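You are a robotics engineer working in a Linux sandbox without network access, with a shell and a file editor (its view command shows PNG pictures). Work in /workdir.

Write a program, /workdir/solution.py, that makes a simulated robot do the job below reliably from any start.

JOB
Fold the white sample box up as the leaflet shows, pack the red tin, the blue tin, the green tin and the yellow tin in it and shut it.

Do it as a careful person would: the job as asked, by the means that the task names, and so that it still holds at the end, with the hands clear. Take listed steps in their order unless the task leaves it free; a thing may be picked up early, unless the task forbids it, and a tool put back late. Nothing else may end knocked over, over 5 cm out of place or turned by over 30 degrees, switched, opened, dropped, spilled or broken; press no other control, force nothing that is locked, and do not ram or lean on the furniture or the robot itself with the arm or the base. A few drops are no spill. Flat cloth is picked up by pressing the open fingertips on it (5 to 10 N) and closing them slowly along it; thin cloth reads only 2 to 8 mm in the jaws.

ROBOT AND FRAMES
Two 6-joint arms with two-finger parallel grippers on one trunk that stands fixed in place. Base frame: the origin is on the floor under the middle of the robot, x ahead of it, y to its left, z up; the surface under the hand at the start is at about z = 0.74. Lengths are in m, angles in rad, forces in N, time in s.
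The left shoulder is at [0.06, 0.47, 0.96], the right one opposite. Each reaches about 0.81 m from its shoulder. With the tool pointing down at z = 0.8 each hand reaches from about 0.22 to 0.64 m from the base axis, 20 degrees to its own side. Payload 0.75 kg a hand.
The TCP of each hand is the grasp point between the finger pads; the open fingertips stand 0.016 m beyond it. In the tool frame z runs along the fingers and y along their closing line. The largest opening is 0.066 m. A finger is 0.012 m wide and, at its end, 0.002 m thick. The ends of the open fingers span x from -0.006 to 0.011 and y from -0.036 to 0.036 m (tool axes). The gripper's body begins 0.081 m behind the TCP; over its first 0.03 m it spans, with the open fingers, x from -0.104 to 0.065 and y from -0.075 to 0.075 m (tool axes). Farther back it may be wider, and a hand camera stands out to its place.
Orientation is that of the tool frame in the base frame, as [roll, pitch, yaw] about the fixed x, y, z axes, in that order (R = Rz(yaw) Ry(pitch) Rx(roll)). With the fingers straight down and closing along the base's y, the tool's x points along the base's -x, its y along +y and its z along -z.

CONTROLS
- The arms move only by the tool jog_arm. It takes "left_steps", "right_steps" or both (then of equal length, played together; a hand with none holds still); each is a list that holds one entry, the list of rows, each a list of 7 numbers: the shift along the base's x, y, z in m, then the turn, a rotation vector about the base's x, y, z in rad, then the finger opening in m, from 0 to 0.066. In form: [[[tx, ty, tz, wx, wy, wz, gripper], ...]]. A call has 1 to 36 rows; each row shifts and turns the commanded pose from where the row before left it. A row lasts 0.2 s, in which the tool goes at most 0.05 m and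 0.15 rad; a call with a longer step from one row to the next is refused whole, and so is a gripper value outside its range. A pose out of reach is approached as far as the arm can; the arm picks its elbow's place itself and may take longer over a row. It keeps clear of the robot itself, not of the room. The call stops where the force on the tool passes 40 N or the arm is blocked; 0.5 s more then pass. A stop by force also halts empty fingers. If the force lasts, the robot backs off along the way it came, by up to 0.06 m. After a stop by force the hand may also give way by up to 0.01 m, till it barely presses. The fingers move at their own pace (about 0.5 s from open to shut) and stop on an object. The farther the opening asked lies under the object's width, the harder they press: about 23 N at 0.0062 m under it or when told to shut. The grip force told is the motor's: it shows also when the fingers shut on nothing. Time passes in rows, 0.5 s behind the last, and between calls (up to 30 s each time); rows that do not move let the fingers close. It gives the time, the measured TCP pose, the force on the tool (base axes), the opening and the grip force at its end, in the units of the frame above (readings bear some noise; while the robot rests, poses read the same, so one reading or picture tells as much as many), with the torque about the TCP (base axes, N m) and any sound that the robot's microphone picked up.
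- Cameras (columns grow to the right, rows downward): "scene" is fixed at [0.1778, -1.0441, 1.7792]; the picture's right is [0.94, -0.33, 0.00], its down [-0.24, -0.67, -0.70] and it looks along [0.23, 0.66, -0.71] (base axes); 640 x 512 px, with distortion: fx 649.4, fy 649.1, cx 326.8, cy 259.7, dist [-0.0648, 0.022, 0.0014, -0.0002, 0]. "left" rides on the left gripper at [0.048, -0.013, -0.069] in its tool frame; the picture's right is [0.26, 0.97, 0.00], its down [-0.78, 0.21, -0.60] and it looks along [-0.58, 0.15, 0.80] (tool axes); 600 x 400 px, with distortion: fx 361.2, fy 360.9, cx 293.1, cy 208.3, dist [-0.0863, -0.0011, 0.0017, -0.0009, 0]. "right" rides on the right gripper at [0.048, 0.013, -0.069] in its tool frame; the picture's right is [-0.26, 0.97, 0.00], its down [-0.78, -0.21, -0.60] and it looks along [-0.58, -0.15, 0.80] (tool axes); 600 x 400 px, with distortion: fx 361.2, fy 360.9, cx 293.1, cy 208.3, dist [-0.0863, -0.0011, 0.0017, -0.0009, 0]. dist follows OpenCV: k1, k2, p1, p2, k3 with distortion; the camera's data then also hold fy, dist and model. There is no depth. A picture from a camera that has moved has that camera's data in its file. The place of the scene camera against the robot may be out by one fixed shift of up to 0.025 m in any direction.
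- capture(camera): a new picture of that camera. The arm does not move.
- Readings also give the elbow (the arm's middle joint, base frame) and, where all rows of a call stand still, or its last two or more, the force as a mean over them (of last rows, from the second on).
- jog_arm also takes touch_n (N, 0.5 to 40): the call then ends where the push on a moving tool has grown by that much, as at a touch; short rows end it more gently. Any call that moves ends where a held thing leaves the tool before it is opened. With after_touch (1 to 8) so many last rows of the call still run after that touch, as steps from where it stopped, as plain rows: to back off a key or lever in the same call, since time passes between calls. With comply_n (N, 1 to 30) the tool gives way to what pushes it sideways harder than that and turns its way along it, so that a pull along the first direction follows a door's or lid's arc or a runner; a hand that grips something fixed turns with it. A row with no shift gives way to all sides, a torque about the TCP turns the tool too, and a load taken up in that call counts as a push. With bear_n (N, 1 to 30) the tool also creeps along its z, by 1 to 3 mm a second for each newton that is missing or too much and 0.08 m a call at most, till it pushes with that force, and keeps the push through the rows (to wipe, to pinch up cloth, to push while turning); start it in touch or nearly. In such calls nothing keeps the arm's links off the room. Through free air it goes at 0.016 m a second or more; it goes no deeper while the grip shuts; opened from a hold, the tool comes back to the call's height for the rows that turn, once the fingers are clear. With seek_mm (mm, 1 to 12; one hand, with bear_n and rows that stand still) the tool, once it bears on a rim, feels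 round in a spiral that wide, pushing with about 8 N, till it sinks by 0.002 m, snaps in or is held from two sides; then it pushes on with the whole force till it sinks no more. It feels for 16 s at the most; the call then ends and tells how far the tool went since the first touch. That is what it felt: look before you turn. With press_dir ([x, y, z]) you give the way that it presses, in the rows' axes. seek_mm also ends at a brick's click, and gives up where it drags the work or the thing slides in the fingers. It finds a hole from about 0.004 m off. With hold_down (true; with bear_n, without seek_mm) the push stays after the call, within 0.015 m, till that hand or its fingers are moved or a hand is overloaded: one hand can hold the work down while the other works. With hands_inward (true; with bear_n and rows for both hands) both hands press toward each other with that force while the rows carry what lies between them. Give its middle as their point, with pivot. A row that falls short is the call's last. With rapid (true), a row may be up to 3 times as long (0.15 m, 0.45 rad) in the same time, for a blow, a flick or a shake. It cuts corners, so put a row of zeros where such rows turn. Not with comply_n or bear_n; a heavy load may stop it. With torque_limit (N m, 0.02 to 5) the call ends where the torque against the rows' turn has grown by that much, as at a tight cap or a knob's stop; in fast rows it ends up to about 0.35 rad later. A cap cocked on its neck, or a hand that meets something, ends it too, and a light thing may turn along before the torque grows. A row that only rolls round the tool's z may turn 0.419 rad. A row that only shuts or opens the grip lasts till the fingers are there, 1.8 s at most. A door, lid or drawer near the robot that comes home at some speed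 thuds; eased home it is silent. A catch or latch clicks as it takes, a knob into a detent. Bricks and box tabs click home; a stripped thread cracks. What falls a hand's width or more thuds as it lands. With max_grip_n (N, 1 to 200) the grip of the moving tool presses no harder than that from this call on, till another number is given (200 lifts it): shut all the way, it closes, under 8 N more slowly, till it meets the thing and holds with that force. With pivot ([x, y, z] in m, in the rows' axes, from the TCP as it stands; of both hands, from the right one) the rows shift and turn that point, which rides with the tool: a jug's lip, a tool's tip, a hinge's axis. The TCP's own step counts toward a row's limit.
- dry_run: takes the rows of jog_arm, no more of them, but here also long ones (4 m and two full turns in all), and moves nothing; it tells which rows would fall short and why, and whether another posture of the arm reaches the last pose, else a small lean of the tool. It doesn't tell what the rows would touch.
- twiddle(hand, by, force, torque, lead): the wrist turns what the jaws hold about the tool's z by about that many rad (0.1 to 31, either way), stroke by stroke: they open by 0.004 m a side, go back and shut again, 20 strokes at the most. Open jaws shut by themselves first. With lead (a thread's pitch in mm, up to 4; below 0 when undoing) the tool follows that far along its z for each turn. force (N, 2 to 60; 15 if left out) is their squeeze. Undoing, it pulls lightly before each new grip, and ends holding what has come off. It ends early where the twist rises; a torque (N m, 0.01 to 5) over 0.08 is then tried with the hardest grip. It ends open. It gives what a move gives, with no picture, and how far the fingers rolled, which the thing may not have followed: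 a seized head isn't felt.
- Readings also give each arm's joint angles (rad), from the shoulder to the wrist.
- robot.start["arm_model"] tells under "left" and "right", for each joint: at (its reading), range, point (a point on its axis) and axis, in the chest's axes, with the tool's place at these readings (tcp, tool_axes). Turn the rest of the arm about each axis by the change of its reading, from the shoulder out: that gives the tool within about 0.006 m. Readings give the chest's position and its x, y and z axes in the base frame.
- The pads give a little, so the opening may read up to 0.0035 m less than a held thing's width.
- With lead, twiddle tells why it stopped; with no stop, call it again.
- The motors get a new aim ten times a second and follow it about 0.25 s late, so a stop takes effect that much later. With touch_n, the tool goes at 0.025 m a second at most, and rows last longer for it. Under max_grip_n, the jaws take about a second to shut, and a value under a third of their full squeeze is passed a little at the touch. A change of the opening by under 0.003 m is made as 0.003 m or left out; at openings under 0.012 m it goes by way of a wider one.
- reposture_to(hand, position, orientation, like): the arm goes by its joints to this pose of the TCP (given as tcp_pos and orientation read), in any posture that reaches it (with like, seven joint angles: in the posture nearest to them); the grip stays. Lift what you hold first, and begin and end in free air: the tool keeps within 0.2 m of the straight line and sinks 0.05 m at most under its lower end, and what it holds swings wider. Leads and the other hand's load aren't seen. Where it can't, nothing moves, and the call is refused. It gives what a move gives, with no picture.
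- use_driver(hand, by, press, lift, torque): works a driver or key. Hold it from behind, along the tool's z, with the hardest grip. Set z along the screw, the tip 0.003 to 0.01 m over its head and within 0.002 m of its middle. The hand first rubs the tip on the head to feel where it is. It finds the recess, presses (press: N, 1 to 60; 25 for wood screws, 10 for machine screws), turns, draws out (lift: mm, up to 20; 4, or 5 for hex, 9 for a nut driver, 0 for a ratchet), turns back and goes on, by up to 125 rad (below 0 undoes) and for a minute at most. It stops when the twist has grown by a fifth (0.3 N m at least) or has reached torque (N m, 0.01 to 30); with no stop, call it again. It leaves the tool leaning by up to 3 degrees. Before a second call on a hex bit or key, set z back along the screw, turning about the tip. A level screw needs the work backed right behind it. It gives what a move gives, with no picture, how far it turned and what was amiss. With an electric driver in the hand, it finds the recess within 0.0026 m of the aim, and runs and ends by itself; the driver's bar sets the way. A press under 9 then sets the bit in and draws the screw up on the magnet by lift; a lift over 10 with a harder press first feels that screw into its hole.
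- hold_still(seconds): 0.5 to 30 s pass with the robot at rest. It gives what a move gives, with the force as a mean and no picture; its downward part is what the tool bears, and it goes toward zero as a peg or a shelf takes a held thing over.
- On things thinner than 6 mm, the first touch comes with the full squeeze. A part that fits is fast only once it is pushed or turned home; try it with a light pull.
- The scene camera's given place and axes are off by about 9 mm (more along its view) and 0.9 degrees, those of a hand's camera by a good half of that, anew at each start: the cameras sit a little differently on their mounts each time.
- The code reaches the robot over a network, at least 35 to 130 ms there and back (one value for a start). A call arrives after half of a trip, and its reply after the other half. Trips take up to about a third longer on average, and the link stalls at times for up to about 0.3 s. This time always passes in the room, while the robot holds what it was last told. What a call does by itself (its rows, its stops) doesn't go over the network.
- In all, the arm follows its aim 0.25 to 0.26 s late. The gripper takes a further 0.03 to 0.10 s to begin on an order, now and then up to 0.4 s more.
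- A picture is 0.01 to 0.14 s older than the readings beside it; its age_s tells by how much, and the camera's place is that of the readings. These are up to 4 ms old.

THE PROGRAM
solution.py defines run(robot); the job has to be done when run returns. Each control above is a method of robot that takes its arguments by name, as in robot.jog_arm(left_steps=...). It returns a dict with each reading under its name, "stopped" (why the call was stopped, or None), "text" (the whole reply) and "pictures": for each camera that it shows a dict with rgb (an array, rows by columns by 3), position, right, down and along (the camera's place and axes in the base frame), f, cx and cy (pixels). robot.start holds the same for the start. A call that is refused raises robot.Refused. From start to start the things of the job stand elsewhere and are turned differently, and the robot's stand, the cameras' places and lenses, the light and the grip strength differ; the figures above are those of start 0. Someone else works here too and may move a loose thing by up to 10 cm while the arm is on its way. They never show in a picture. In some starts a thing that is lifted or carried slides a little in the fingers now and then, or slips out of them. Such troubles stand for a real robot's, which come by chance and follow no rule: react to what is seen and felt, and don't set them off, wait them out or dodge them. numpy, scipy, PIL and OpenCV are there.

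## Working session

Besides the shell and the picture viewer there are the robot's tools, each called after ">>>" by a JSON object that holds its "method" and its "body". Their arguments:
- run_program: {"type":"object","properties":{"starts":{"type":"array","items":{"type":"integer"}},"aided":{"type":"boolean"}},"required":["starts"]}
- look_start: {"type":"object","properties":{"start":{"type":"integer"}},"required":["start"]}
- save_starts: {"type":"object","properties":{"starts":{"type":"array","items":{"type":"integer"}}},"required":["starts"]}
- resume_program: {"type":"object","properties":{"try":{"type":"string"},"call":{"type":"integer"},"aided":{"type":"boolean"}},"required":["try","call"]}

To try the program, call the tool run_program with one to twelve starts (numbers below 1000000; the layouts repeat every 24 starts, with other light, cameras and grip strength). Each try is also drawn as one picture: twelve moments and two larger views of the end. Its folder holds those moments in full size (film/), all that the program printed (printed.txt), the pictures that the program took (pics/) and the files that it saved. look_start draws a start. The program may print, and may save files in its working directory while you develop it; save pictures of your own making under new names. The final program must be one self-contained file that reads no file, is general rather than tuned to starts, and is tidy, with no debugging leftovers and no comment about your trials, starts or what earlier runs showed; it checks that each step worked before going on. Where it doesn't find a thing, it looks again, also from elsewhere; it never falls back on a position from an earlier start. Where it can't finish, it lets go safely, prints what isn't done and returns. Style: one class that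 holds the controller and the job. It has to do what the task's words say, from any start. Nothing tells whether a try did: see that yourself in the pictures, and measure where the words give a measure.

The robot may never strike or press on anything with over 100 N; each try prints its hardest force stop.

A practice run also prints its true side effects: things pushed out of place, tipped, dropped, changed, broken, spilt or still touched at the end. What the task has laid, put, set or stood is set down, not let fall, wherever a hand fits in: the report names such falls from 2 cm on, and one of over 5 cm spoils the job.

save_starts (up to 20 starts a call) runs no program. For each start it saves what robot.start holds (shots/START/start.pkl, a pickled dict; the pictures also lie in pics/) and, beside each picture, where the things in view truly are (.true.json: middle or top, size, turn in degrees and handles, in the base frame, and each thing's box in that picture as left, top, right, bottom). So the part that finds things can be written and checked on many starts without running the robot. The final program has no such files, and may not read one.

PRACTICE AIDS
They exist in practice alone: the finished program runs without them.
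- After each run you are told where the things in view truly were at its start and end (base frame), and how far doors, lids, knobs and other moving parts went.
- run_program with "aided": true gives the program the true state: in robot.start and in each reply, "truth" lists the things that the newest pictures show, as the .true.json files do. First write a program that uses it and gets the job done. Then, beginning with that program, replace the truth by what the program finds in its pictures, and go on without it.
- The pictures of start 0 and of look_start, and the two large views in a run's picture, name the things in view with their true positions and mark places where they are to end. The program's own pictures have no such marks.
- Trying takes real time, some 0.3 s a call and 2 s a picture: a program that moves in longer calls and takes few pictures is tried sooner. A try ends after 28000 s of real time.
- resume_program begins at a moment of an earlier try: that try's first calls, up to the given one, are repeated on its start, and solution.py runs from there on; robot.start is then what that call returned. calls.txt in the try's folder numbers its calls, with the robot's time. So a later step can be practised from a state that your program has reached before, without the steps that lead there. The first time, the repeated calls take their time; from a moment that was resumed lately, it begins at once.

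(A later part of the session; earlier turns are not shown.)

View /workdir/v/a.png

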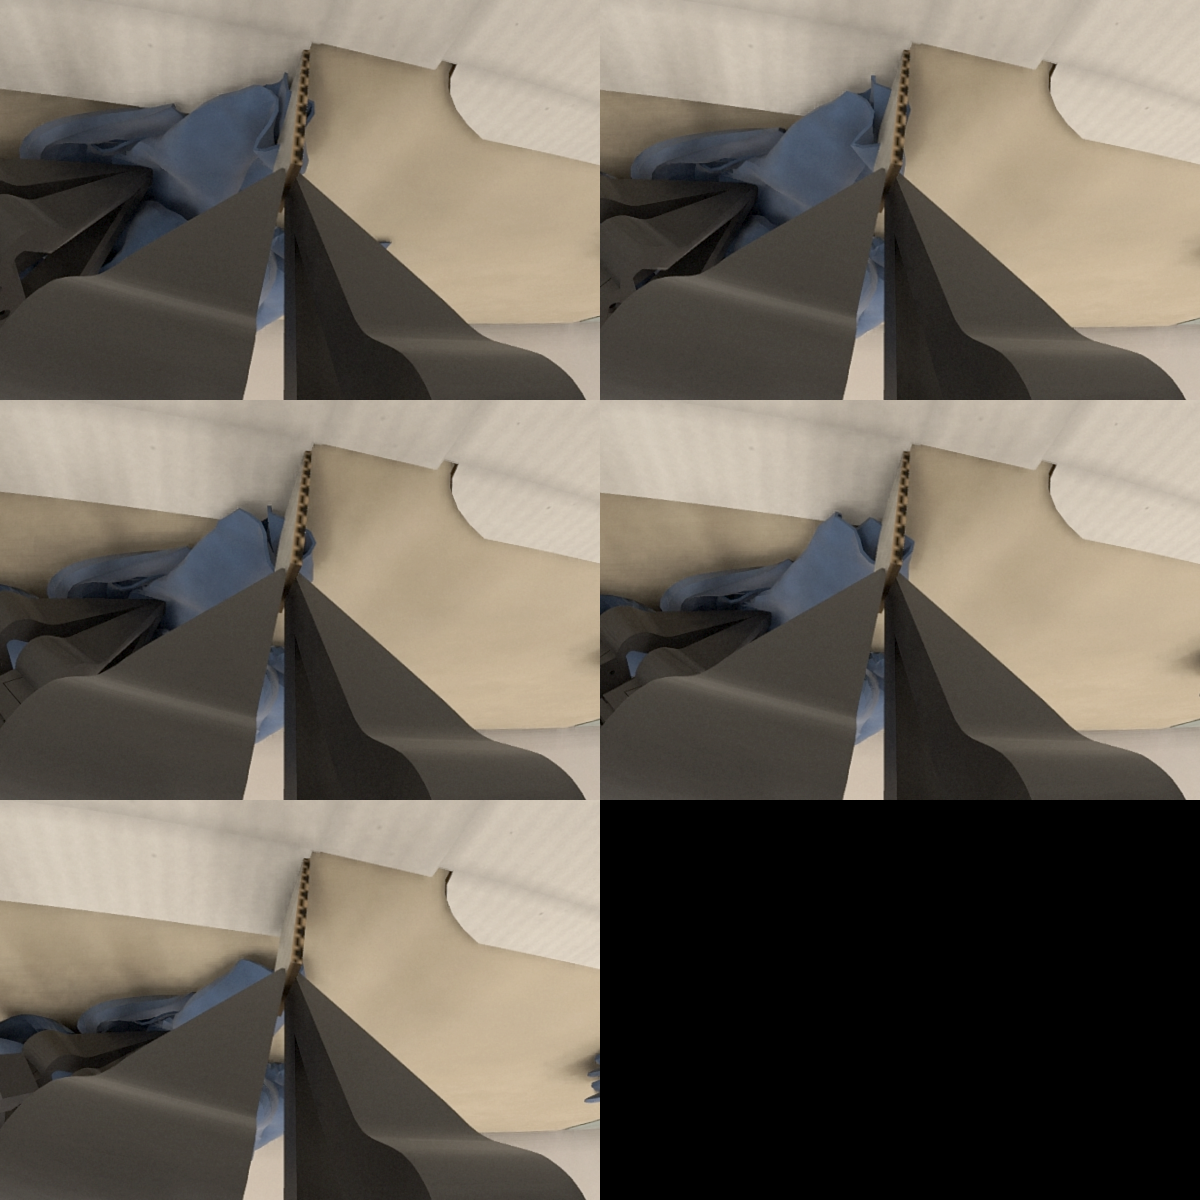

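```bash
cd /workdir && cp dev/fold.py old/fold_tidy2.py && grep -H ": cloth " runs/0{54,58,72,77}_*/notes.txt | sed 's/runs.//;s/.notes.txt//' | awk '{print}' | cut -c1-80; sed -n 89,124p dev/plan.py; grep -n "def calibrate" -A42 dev/see.py; grep -n "def sight_blank" -A40 dev/see.py
```

```text
054_start39:63: cloth 2722 12 -4 [526, 38, 743]
054_start39:91: cloth 2517 0 19 [550, 30, 743]
058_start49:54: cloth 2538 0 38 [566, 6, 743]
058_start51:62: cloth 1799 0 93 [618, 62, 743]
058_start52:53: cloth 2565 0 50 [570, 66, 743]
058_start53:61: cloth 2817 0 12 [546, -46, 743]
058_start54:55: cloth 2350 0 47 [578, -2, 743]
058_start56:56: cloth 2622 0 48 [578, -2, 743]
058_start57:63: cloth 816 0 155 [682, 10, 743]
058_start59:59: cloth 2616 5 0 [534, 66, 743]
058_start59:87: cloth 1859 3 0 [542, 54, 743]
058_start59:121: cloth 2466 1 4 [570, 54, 743]
058_start59:163: cloth 2903 0 10 [570, 94, 743]
058_start65:65: cloth 1558 0 104 [630, 62, 743]
058_start68:63: cloth 2690 16 -6 [526, 74, 743]
058_start68:97: cloth 2781 4 -1 [538, 82, 743]
058_start68:133: cloth 2610 0 41 [574, 94, 743]
058_start69:54: cloth 2647 0 46 [570, 6, 743]
058_start70:54: cloth 2856 17 -5 [522, 62, 743]
058_start70:81: cloth 2722 0 31 [566, 78, 743]
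072_start73:55: cloth 2703 0 44 [570, 2, 743]
072_start75:59: cloth 1532 0 98 [622, 70, 743]
072_start76:54: cloth 2458 0 55 [574, 70, 743]
072_start78:60: cloth 2447 0 48 [578, 2, 743]
072_start79:57: cloth 1659 0 95 [626, 50, 743]
072_start80:55: cloth 2658 0 48 [578, -2, 743]
072_start81:64: cloth 996 0 157 [682, 10, 743]
072_start91:58: cloth 1575 0 104 [634, 82, 743]
072_start93:59: cloth 2200 0 54 [578, 2, 743]
072_start94:54: cloth 2735 19 -5 [522, 62, 743]
072_start94:82: cloth 2884 0 29 [566, 82, 743]
077_start73:62: cloth 2685 0 45 [570, -2, 743]
077_start75:52: cloth 1526 0 87 [622, 70, 743]
077_start79:57: cloth 1654 0 96 [626, 54, 743]
077_start80:55: cloth 2662 0 47 [578, -2, 743]
077_start84:55: cloth 2465 0 54 [578, 18, 743]
077_start86:55: cloth 2494 0 58 [582, 42, 743]
077_start91:58: cloth 1575 0 102 [634, 82, 743]
077_start94:54: cloth 2734 11 -3 [522, 66, 743]
077_start94:81: cloth 2530 0 26 [558, 78, 743]
    def route(self, hand, end, grip):
        """Joint-angle stations of a free way to the joint angles end."""
        start, card, wide = self.goal[hand], self.card_points(), max(grip, self.grip[hand])

        def raised(q, height, back):
            place, axes = self.tip(hand, q)
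            place, outward = place + max(height - place[2], 0) * Z, self.unit((place - SHOULDER[hand]) * [1, 1, 0])
            for nearer in np.arange(back, back + 0.15, 0.005):
                up = self.joints_for(hand, place - nearer * outward, axes)
                if up[2] > min(q[2], BENT) - 0.05:
                    break
            return np.clip(up, JOINT_LOW, JOINT_HIGH)

        enough = min(0.025, *(self.free_gap(hand, q, wide, card) - 0.003 for q in (start, end)))
        best = (-np.inf, None)
        for height, back in ((0.82, 0), (0.87, 0), (0.87, 0.08), (0.93, 0), (0.93, 0.16), (1.0, 0.05), (1.02, 0.2)):
            stations = [raised(start, height, 0), raised(start, height, back), raised(end, height, back),
                        raised(end, height, 0), end]
            gap = min(self.free_gap(hand, q, wide, card) for a, b in zip([start] + stations, stations)
                      for q in np.linspace(a, b, int(np.abs((b - a) * [3, 3, 2, 1, 1, 0.7]).max() / 0.1) + 2)[1:])
            if gap > best[0]:
                best = (gap, stations)
            if gap >= enough:
                break
        if best[0] < min(enough, 0.003):
            raise Hemmed(f"no free way for the {hand} hand")
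        return [b for a, b in zip([start] + best[1], best[1]) if np.abs(b - a).max() > 1e-4] or [end]

    def travel(self, hand, place, axes, grip=None):
        """Takes a hand through free air to a pose."""
        grip = self.grip[hand] if grip is None else grip
        end = self.joints_for(hand, place, axes)
        if self.joint_room(end) < -0.02:
            raise Hemmed(f"a place is out of the {hand} hand's reach")
        self.drive({hand: self.swing(hand, self.route(hand, end, grip), grip)}, rest=1)

470:    def calibrate(self, views):
471-        """Calibrates the arms on those views of the flat blank that agree; returns whether they are enough."""
472-        mounts = [self.fit_mount(hand, [view for view in views if view["hand"] == hand]) for hand in HANDS]
473-        for hand, mount in zip(HANDS, mounts):
474-            if not self.calibration[hand].any():
475-                self.calibration[hand][11:14] = mount
476-        for _ in range(2):
477-            box, good = (self.box_place, self.box_axes), []
478-            for view in views:
479-                if self.sight_blank(view, 18):
480-                    good.append(view)
481-                self.box_place, self.box_axes = box
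482-            while good and min(shares := self.fit_arms(good, mounts)) < 0.8:
483-                del good[int(np.argmin(shares))]
484-        return all(sum(view["hand"] == hand for view in good) > len(views) / 4 for hand in HANDS)
427:    def sight_blank(self, view, turn):
428-        """Finds the flat blank in a view, where it was or turned by up to so many degrees; notes its edges there."""
429-        view["pose"] = self.camera(view["hand"], view["q"])
430-        yaws, upper = self.box_yaw() + np.radians(np.arange(-turn, turn, 3)), self.edge_point[:, 2] > 0
431-        for search in (False, True):
432-            if search and self.find_blank(view, yaws) < 0.1:
433-                break
434-            showing, agreeing = self.fit_box([view], "white", (20, 14, 9, 6, 4, 3, 2), 0.05, 0.02, chosen=upper)
435-            if agreeing.sum() > max(80, 0.72 * showing.sum()):
436-                points, _, found, across, good = self.match_edges(view, "white", 2, upper)
437-                view["marks"] = (points[good] - self.box_place) @ self.box_axes, found[good], across[good]
438-                return True
439-        return False
440-
441-    def fit_arms(self, views, mounts):
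442-        """Finds both arms' true geometry and the blank's pose; returns each view's share of edge points that fit."""
443-        size = len(ARM_SPREAD)
444-        centre = np.zeros((2, size))
445-        centre[:, 11:14] = mounts
446-        spread = ARM_SPREAD.copy()
447-        spread[11:14] = 0.0003
448-        levers = np.array([TIP - CAMERA_PLACE[hand] for hand in HANDS])
449-
450-        def misses(values):
451-            arms, (x, y, yaw) = values[3:3 + 2 * size].reshape(2, size), values[:3]
452-            plays = values[3 + 2 * size:].reshape(-1, 6)
453-            prior = arms - centre
454-            prior[:, 11:14] += np.cross(arms[:, 14:17], levers)
455-            parts = []
456-            for view, play in zip(views, plays):
457-                points, found, across = view["marks"]
458-                pose = self.camera(view["hand"], view["q"] + play, arms[HANDS.index(view["hand"])])
459-                pixels = self.project(dict(view, pose=pose), points @ self.turn(Z * yaw).T + [x, y, TABLE + CARD / 2])
460-                parts.append(((pixels - found) * across).sum(1) / 1.5)
461-            return parts + [(prior / spread).ravel(), (plays / np.repeat([0.001, 0.003], 3)).ravel()]
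462-
463-        guess = np.r_[self.box_place[:2], self.box_yaw(), centre.ravel(), np.zeros(6 * len(views))]
464-        values = least_squares(lambda v: np.concatenate(misses(v)), guess, x_scale=0.01, max_nfev=10, ftol=1e-4).x
465-        self.calibration = dict(zip(HANDS, values[3:3 + 2 * size].reshape(2, size)))
466-        self.box_place = np.array([*values[:2], TABLE + CARD / 2])
467-        self.box_axes = self.turn(Z * values[2])
```

```bash
cd /workdir && grep -n "def refit" -A75 dev/see.py; grep -n "def outside" -A12 dev/see.py; grep -n "def in_box" -A4 dev/see.py; cat dev/ed.py; sed -n 1,60p dev/fake.py
```

```text
312:    def refit(self, views, touched, far, trust):
313-        """Fits the box to some views: its place, near or far from where it was, and the creases that were touched."""
314-        firm = ~self.carried(touched)[self.edge_panel]
315-        self.box_place, self.box_axes = np.r_[self.box_place[:2], TABLE + CARD / 2], self.turn(Z * self.box_yaw())
316-        for view in views:
317-            view["pose"] = self.camera(view["hand"], view["q"])
318-        if far:
319-            self.expect(dict.fromkeys(touched, 0))
320-            self.search(views, firm, {"x": (-120, 120, 8), "y": (-120, 120, 8), "floor": (-45, 45, 3)}, 11)
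321-        self.search(views, firm, {"x": (-15, 15, 3), "y": (-15, 15, 3), "floor": (-6, 6, 1.2)})
322-        self.fit_box(views, "card", (6, 4, 3), 0.01, 0.0005, 0.01, 0.001, firm)
323-        for ranges in CREASE_SEARCHES:
324-            if set(ranges) & set(touched):
325-                later = [name for name in touched if self.names.index(name) > self.names.index([*ranges][-1])]
326-                self.search(views, ~self.carried(later)[self.edge_panel], ranges, trust=trust)
327-        bend = np.where([name in touched for name in self.names], 0.25, 0.05)
328-        return self.fit_box(views, "card", (6, 4, 3, 2, 2), 0.005, 0.0005, bend, 0.001)
329-
330-    def recognise(self, views):
331-        """Fits the box to some views, ever more freely, and keeps the best fit; returns whether that is a good one."""
332-        best = before = (0, self.box_place, self.box_axes, self.fold)
333-        for view in views:
334-            view["evidence"] = self.edge_evidence(view)
335-        searches = [(self.touched, False, trust) for trust in (50, 5) if self.touched]
336-        for touched, far, trust in [((), False, 5), *searches, (self.touched, True, 5)]:
337-            if far and best[0]:
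338-                break
339-            _, self.box_place, self.box_axes, self.fold = before
340-            for handicap in (20, 35):
341-                showing, agreeing = self.refit(views, touched, far, trust)
342-                merit = agreeing.sum() - 0.7 * showing.sum() - handicap
343-                if merit > best[0]:
344-                    best = merit, self.box_place, self.box_axes, self.fold
345-                amiss = tuple(itertools.compress(self.names, agreeing + 8 < 0.5 * showing))
346-                if "floor" in amiss or set(amiss) <= set(self.touched):
347-                    break
348-                touched, far = touched + amiss, False
349-        _, self.box_place, self.box_axes, self.fold = best
350-        return best[0] > 0
351-
352-    def find_blank(self, view, yaws):
353-        """Searches the whole table for the flat blank; returns how well its shape matches."""
354-        cell = 0.004
355-        xs, ys = np.meshgrid(np.arange(-0.1, 1.0, cell), np.arange(-0.55, 0.6, cell))
356-        pixels = self.project(view, np.stack([xs, ys, np.full_like(xs, TABLE + CARD)], -1))
357-        seen = self.pick(view["hidden"], pixels, 1) == 0
358-        pale = self.pick(view["pale"], pixels)
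359-        bright = seen & (self.pick(view["white"], pixels) > 0.5)
360-        if bright.sum() < 500:
361-            return 0.0
362-        limit = cv2.threshold(np.uint8(pale[bright] * 200), 0, 1, cv2.THRESH_OTSU)[0] / 200
363-        evidence = np.float32(np.where(bright & (pale > limit), 1, -1) * seen)
364-        best = (0.0,)
365-        for yaw in yaws:
366-            shape = np.zeros((171, 171), np.uint8)
367-            for outline in self.outlines:
368-                corners = outline @ self.turn(Z * yaw)[:2, :2].T / cell + 85
369-                cv2.fillPoly(shape, [np.round(corners * 16).astype(np.int32)], 1, shift=4)
370-            pattern = 2 * np.float32(shape) - cv2.dilate(shape, np.ones((9, 9)))
371-            _, score, _, (column, row) = cv2.minMaxLoc(cv2.matchTemplate(evidence, pattern, cv2.TM_CCORR))
372-            best = max(best, (score / np.abs(pattern).sum(), xs[0, column + 85], ys[row + 85, 0], yaw))
373-        if best[0] > 0:
374-            self.box_place = np.array([best[1], best[2], TABLE + CARD / 2])
375-            self.box_axes = self.turn(Z * best[3])
376-        return best[0]
377-
378-    def find_cloth(self, views):
379-        """Places beyond the blank that all views show blue, and how far each lies from the blank."""
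380-        xs, ys = np.meshgrid(np.arange(0.45, 0.8, 0.004), np.arange(-0.15, 0.25, 0.004))
381-        places = np.stack([xs, ys, np.full_like(xs, TABLE + CARD)], -1)
382-        blue, seen = np.zeros((2, *xs.shape))
383-        for view in views:
384-            colours = self.pick(cv2.GaussianBlur(view["colour"], (0, 0), 1.3), self.project(view, places))
385-            lit = colours.max(2) > 0.3
386-            blue += lit & (colours[..., 2] > 1.4 * colours[..., 0])
387-            seen += lit
62:    def outside(self, panel, points):
63-        """How far points in a panel's plane lie outside its outline; negative within."""
64-        corners = self.outlines[panel]
65-        along = np.roll(corners, -1, 0) - corners
66-        normals = self.unit(np.c_[along[:, 1], -along[:, 0]])
67-        return (points[..., :2] @ normals.T - (corners * normals).sum(1)).max(-1)
68-
69-    def at(self, x, y, z):
70-        """A point given in mm from the middle of the box's floor, z from the table."""
71-        return self.box_place + self.box_axes @ (np.array([x, y, z]) / 1000 - Z * CARD / 2)
72-
73-    def in_box(self, point):
74-        """A point of the room in mm from the middle of the box's floor."""
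73:    def in_box(self, point):
74-        """A point of the room in mm from the middle of the box's floor."""
75-        return (point - self.box_place) @ self.box_axes * 1000
76-
77-    def folded(self, angles):
def sub(p,a,b,new):
    p='/workdir/dev/'+p+'.py'; t=open(p).read(); i=t.index(a); j=t.index(b,i) if b else len(t); open(p,'w').write(t[:i]+new+t[j:])
def rep(p,a,b):
    p='/workdir/dev/'+p+'.py'; t=open(p).read(); assert t.count(a)==1,(a,t.count(a)); open(p,'w').write(t.replace(a,b))
"""dry test of an experiment with an ideal robot (no pictures)"""
import sys,pickle,numpy as np
from scipy.spatial.transform import Rotation as Ro
G={}; exec(compile(open('/workdir/solution.py').read(),'/workdir/solution.py','exec'),G)
class Fake:
    class Refused(Exception): pass
    def __init__(s): s.start={} if G['STATE'] else pickle.load(open('/workdir/shots/%s/start.pkl'%(sys.argv[1:] or ['7'])[0],'rb')); s.t=0
    def reply(s):
        r={'stopped':None,'text':'','time_s':s.t}; s.d.clicks=2
        for h in G['HANDS']:
            _,_,p,A,_=s.d.links(h,s.d.goal[h]); r[h+'_tcp_pos']=p; r[h+'_orientation']=Ro.from_matrix(A).as_euler('xyz'); r[h+'_grip_width']=s.d.grip[h] or 0.008; r[h+'_joint angles']=[0]*7
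            r[h+'_mean force']=r[h+'_wrist_torque']=r[h+'_wrist_force']=[0,0,0]
            if s.d.joint_room(s.d.goal[h])<0: print('   !! joint room',h,s.d.goal[h])
            g=s.d.room_gap(s.d.hand_points(s.d.tip(h,s.d.goal[h]),0)[1])
            if g<0.003: print('   !! room',h,round(g,4),s.d.n,G['rd'](s.d.inbox(s.d.tip(h,s.d.goal[h])[0])))
        gap=s.d.arm_gap(s.d.goal,s.d.grip)
        if gap<0.004: print('   !! arm gap',round(gap,3),s.d.n)
        return r
    def jog_arm(s,**k): s.t+=0.6+0.2*len((k.get('left_steps') or k.get('right_steps'))[0]); return s.reply()
    def reposture_to(s,**k): return s.reply()
    def dry_run(s,**k): return {'text':''}
    def hold_still(s,**k): return s.reply()
    def capture(s,camera): return {'stopped':None,'pictures':PICS}
PICS=pickle.load(open('/workdir/shots/7/start.pkl','rb'))['pictures']
f=Fake(); d=G['Dev'](f); f.d=d
if not G['STATE']:
    import json,glob
    K=(sys.argv[1:] or ['7'])[0]
    B=[t for fn in glob.glob(f'/workdir/shots/{K}/pics/*.true.json') for t in (lambda j:j if isinstance(j,list) else j.get('things',j))(json.load(open(fn))) if t['name']=='white sample box'][0]
    def sight(v):
        if d.box_place[0]==0: d.box_place=np.r_[B['centre'][:2],.7415]; d.box_axes=d.turn([0,0,np.radians(B['yaw'])])
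        return True
    def cloth(s,views):
        y={'2':60,'5':-80,'11':70,'15':40,'16':180,'20':100,'22':60}.get(K)
        s.cl=getattr(s,'cl',0)+1
        if y is None or s.cl>1: return np.zeros((0,3)),np.zeros(0)
        return np.array([s.at(x,y,3) for x in(120,125,130,152)]),np.array([-.01,-.005,0,.022])
    G['Dev'].find_cloth=cloth
    G['Dev'].sight_blank=lambda s,v,t:sight(v); G['Dev'].calibrate=lambda s,v:[1]
G['Dev'].recognise=lambda *a,**k:True
TY=float((sys.argv[2:] or [-.24])[0]); TX=float((sys.argv[3:] or [.4])[0])
def st(s,v):
    for i,c in enumerate(G['TINS']): s.tins.setdefault(c,np.array([TX+.078*i,TY]))
    return {c:(1,p) for c,p in s.tins.items()}
G['Dev'].sight_tins=st; G['Dev'].has_tin=lambda s:True
if G['STATE'] and d.tr and getattr(d,'cheat',True): d.use_truth()
G['Dev'].use_truth=lambda *a,**k:None
try: G['exp'](d)
finally: print('==',getattr(d,'marks',''),d.n,round(f.t))
```

```bash
cd /workdir; ls; wc -l dev/*.py old/tidy2.py; cmp solution.py old/tidy2.py
```

```text
dev
old
pics
runs
shots
solution.py
start0
v
    17 dev/a1.py
    21 dev/a2.py
    32 dev/a3.py
    51 dev/a4.py
    28 dev/a5.py
    18 dev/a6.py
    27 dev/a7.py
     9 dev/a8.py
    79 dev/base.py
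    12 dev/build.py
   340 dev/core.py
     8 dev/creep.py
   128 dev/devtail.py
    29 dev/e1.py
    20 dev/e2.py
    30 dev/e3.py
     4 dev/ed.py
    49 dev/fake.py
     9 dev/final.py
   612 dev/fold.py
   115 dev/job.py
    14 dev/kin.py
    37 dev/lab.py
     7 dev/lg.py
    70 dev/model.py
   232 dev/pack.py
   135 dev/plan.py
    36 dev/r1.py
    15 dev/r2.py
    13 dev/r3.py
    19 dev/r5.py
    22 dev/replay.py
   484 dev/see.py
     7 dev/show.py
    17 dev/t1.py
    21 dev/t2.py
    13 dev/tp.py
     7 dev/v.py
    27 dev/vis.py
    12 dev/x1.py
    20 dev/x10.py
    30 dev/x2.py
    15 dev/x3.py
    10 dev/x4.py
     6 dev/x5.py
    17 dev/x6.py
    35 dev/x7.py
    22 dev/x8.py
    20 dev/x9.py
     3 dev/xa.py
     6 dev/xb.py
     5 dev/xc.py
    18 dev/xd.py
    11 dev/xe.py
    25 dev/xg.py
    33 dev/xh.py
    26 dev/xi.py
    32 dev/xj.py
    29 dev/xk.py
    33 dev/xl.py
    17 dev/xlib.py
  1922 old/tidy2.py
  5161 total
solution.py old/tidy2.py differ: byte 106240, line 1921
```

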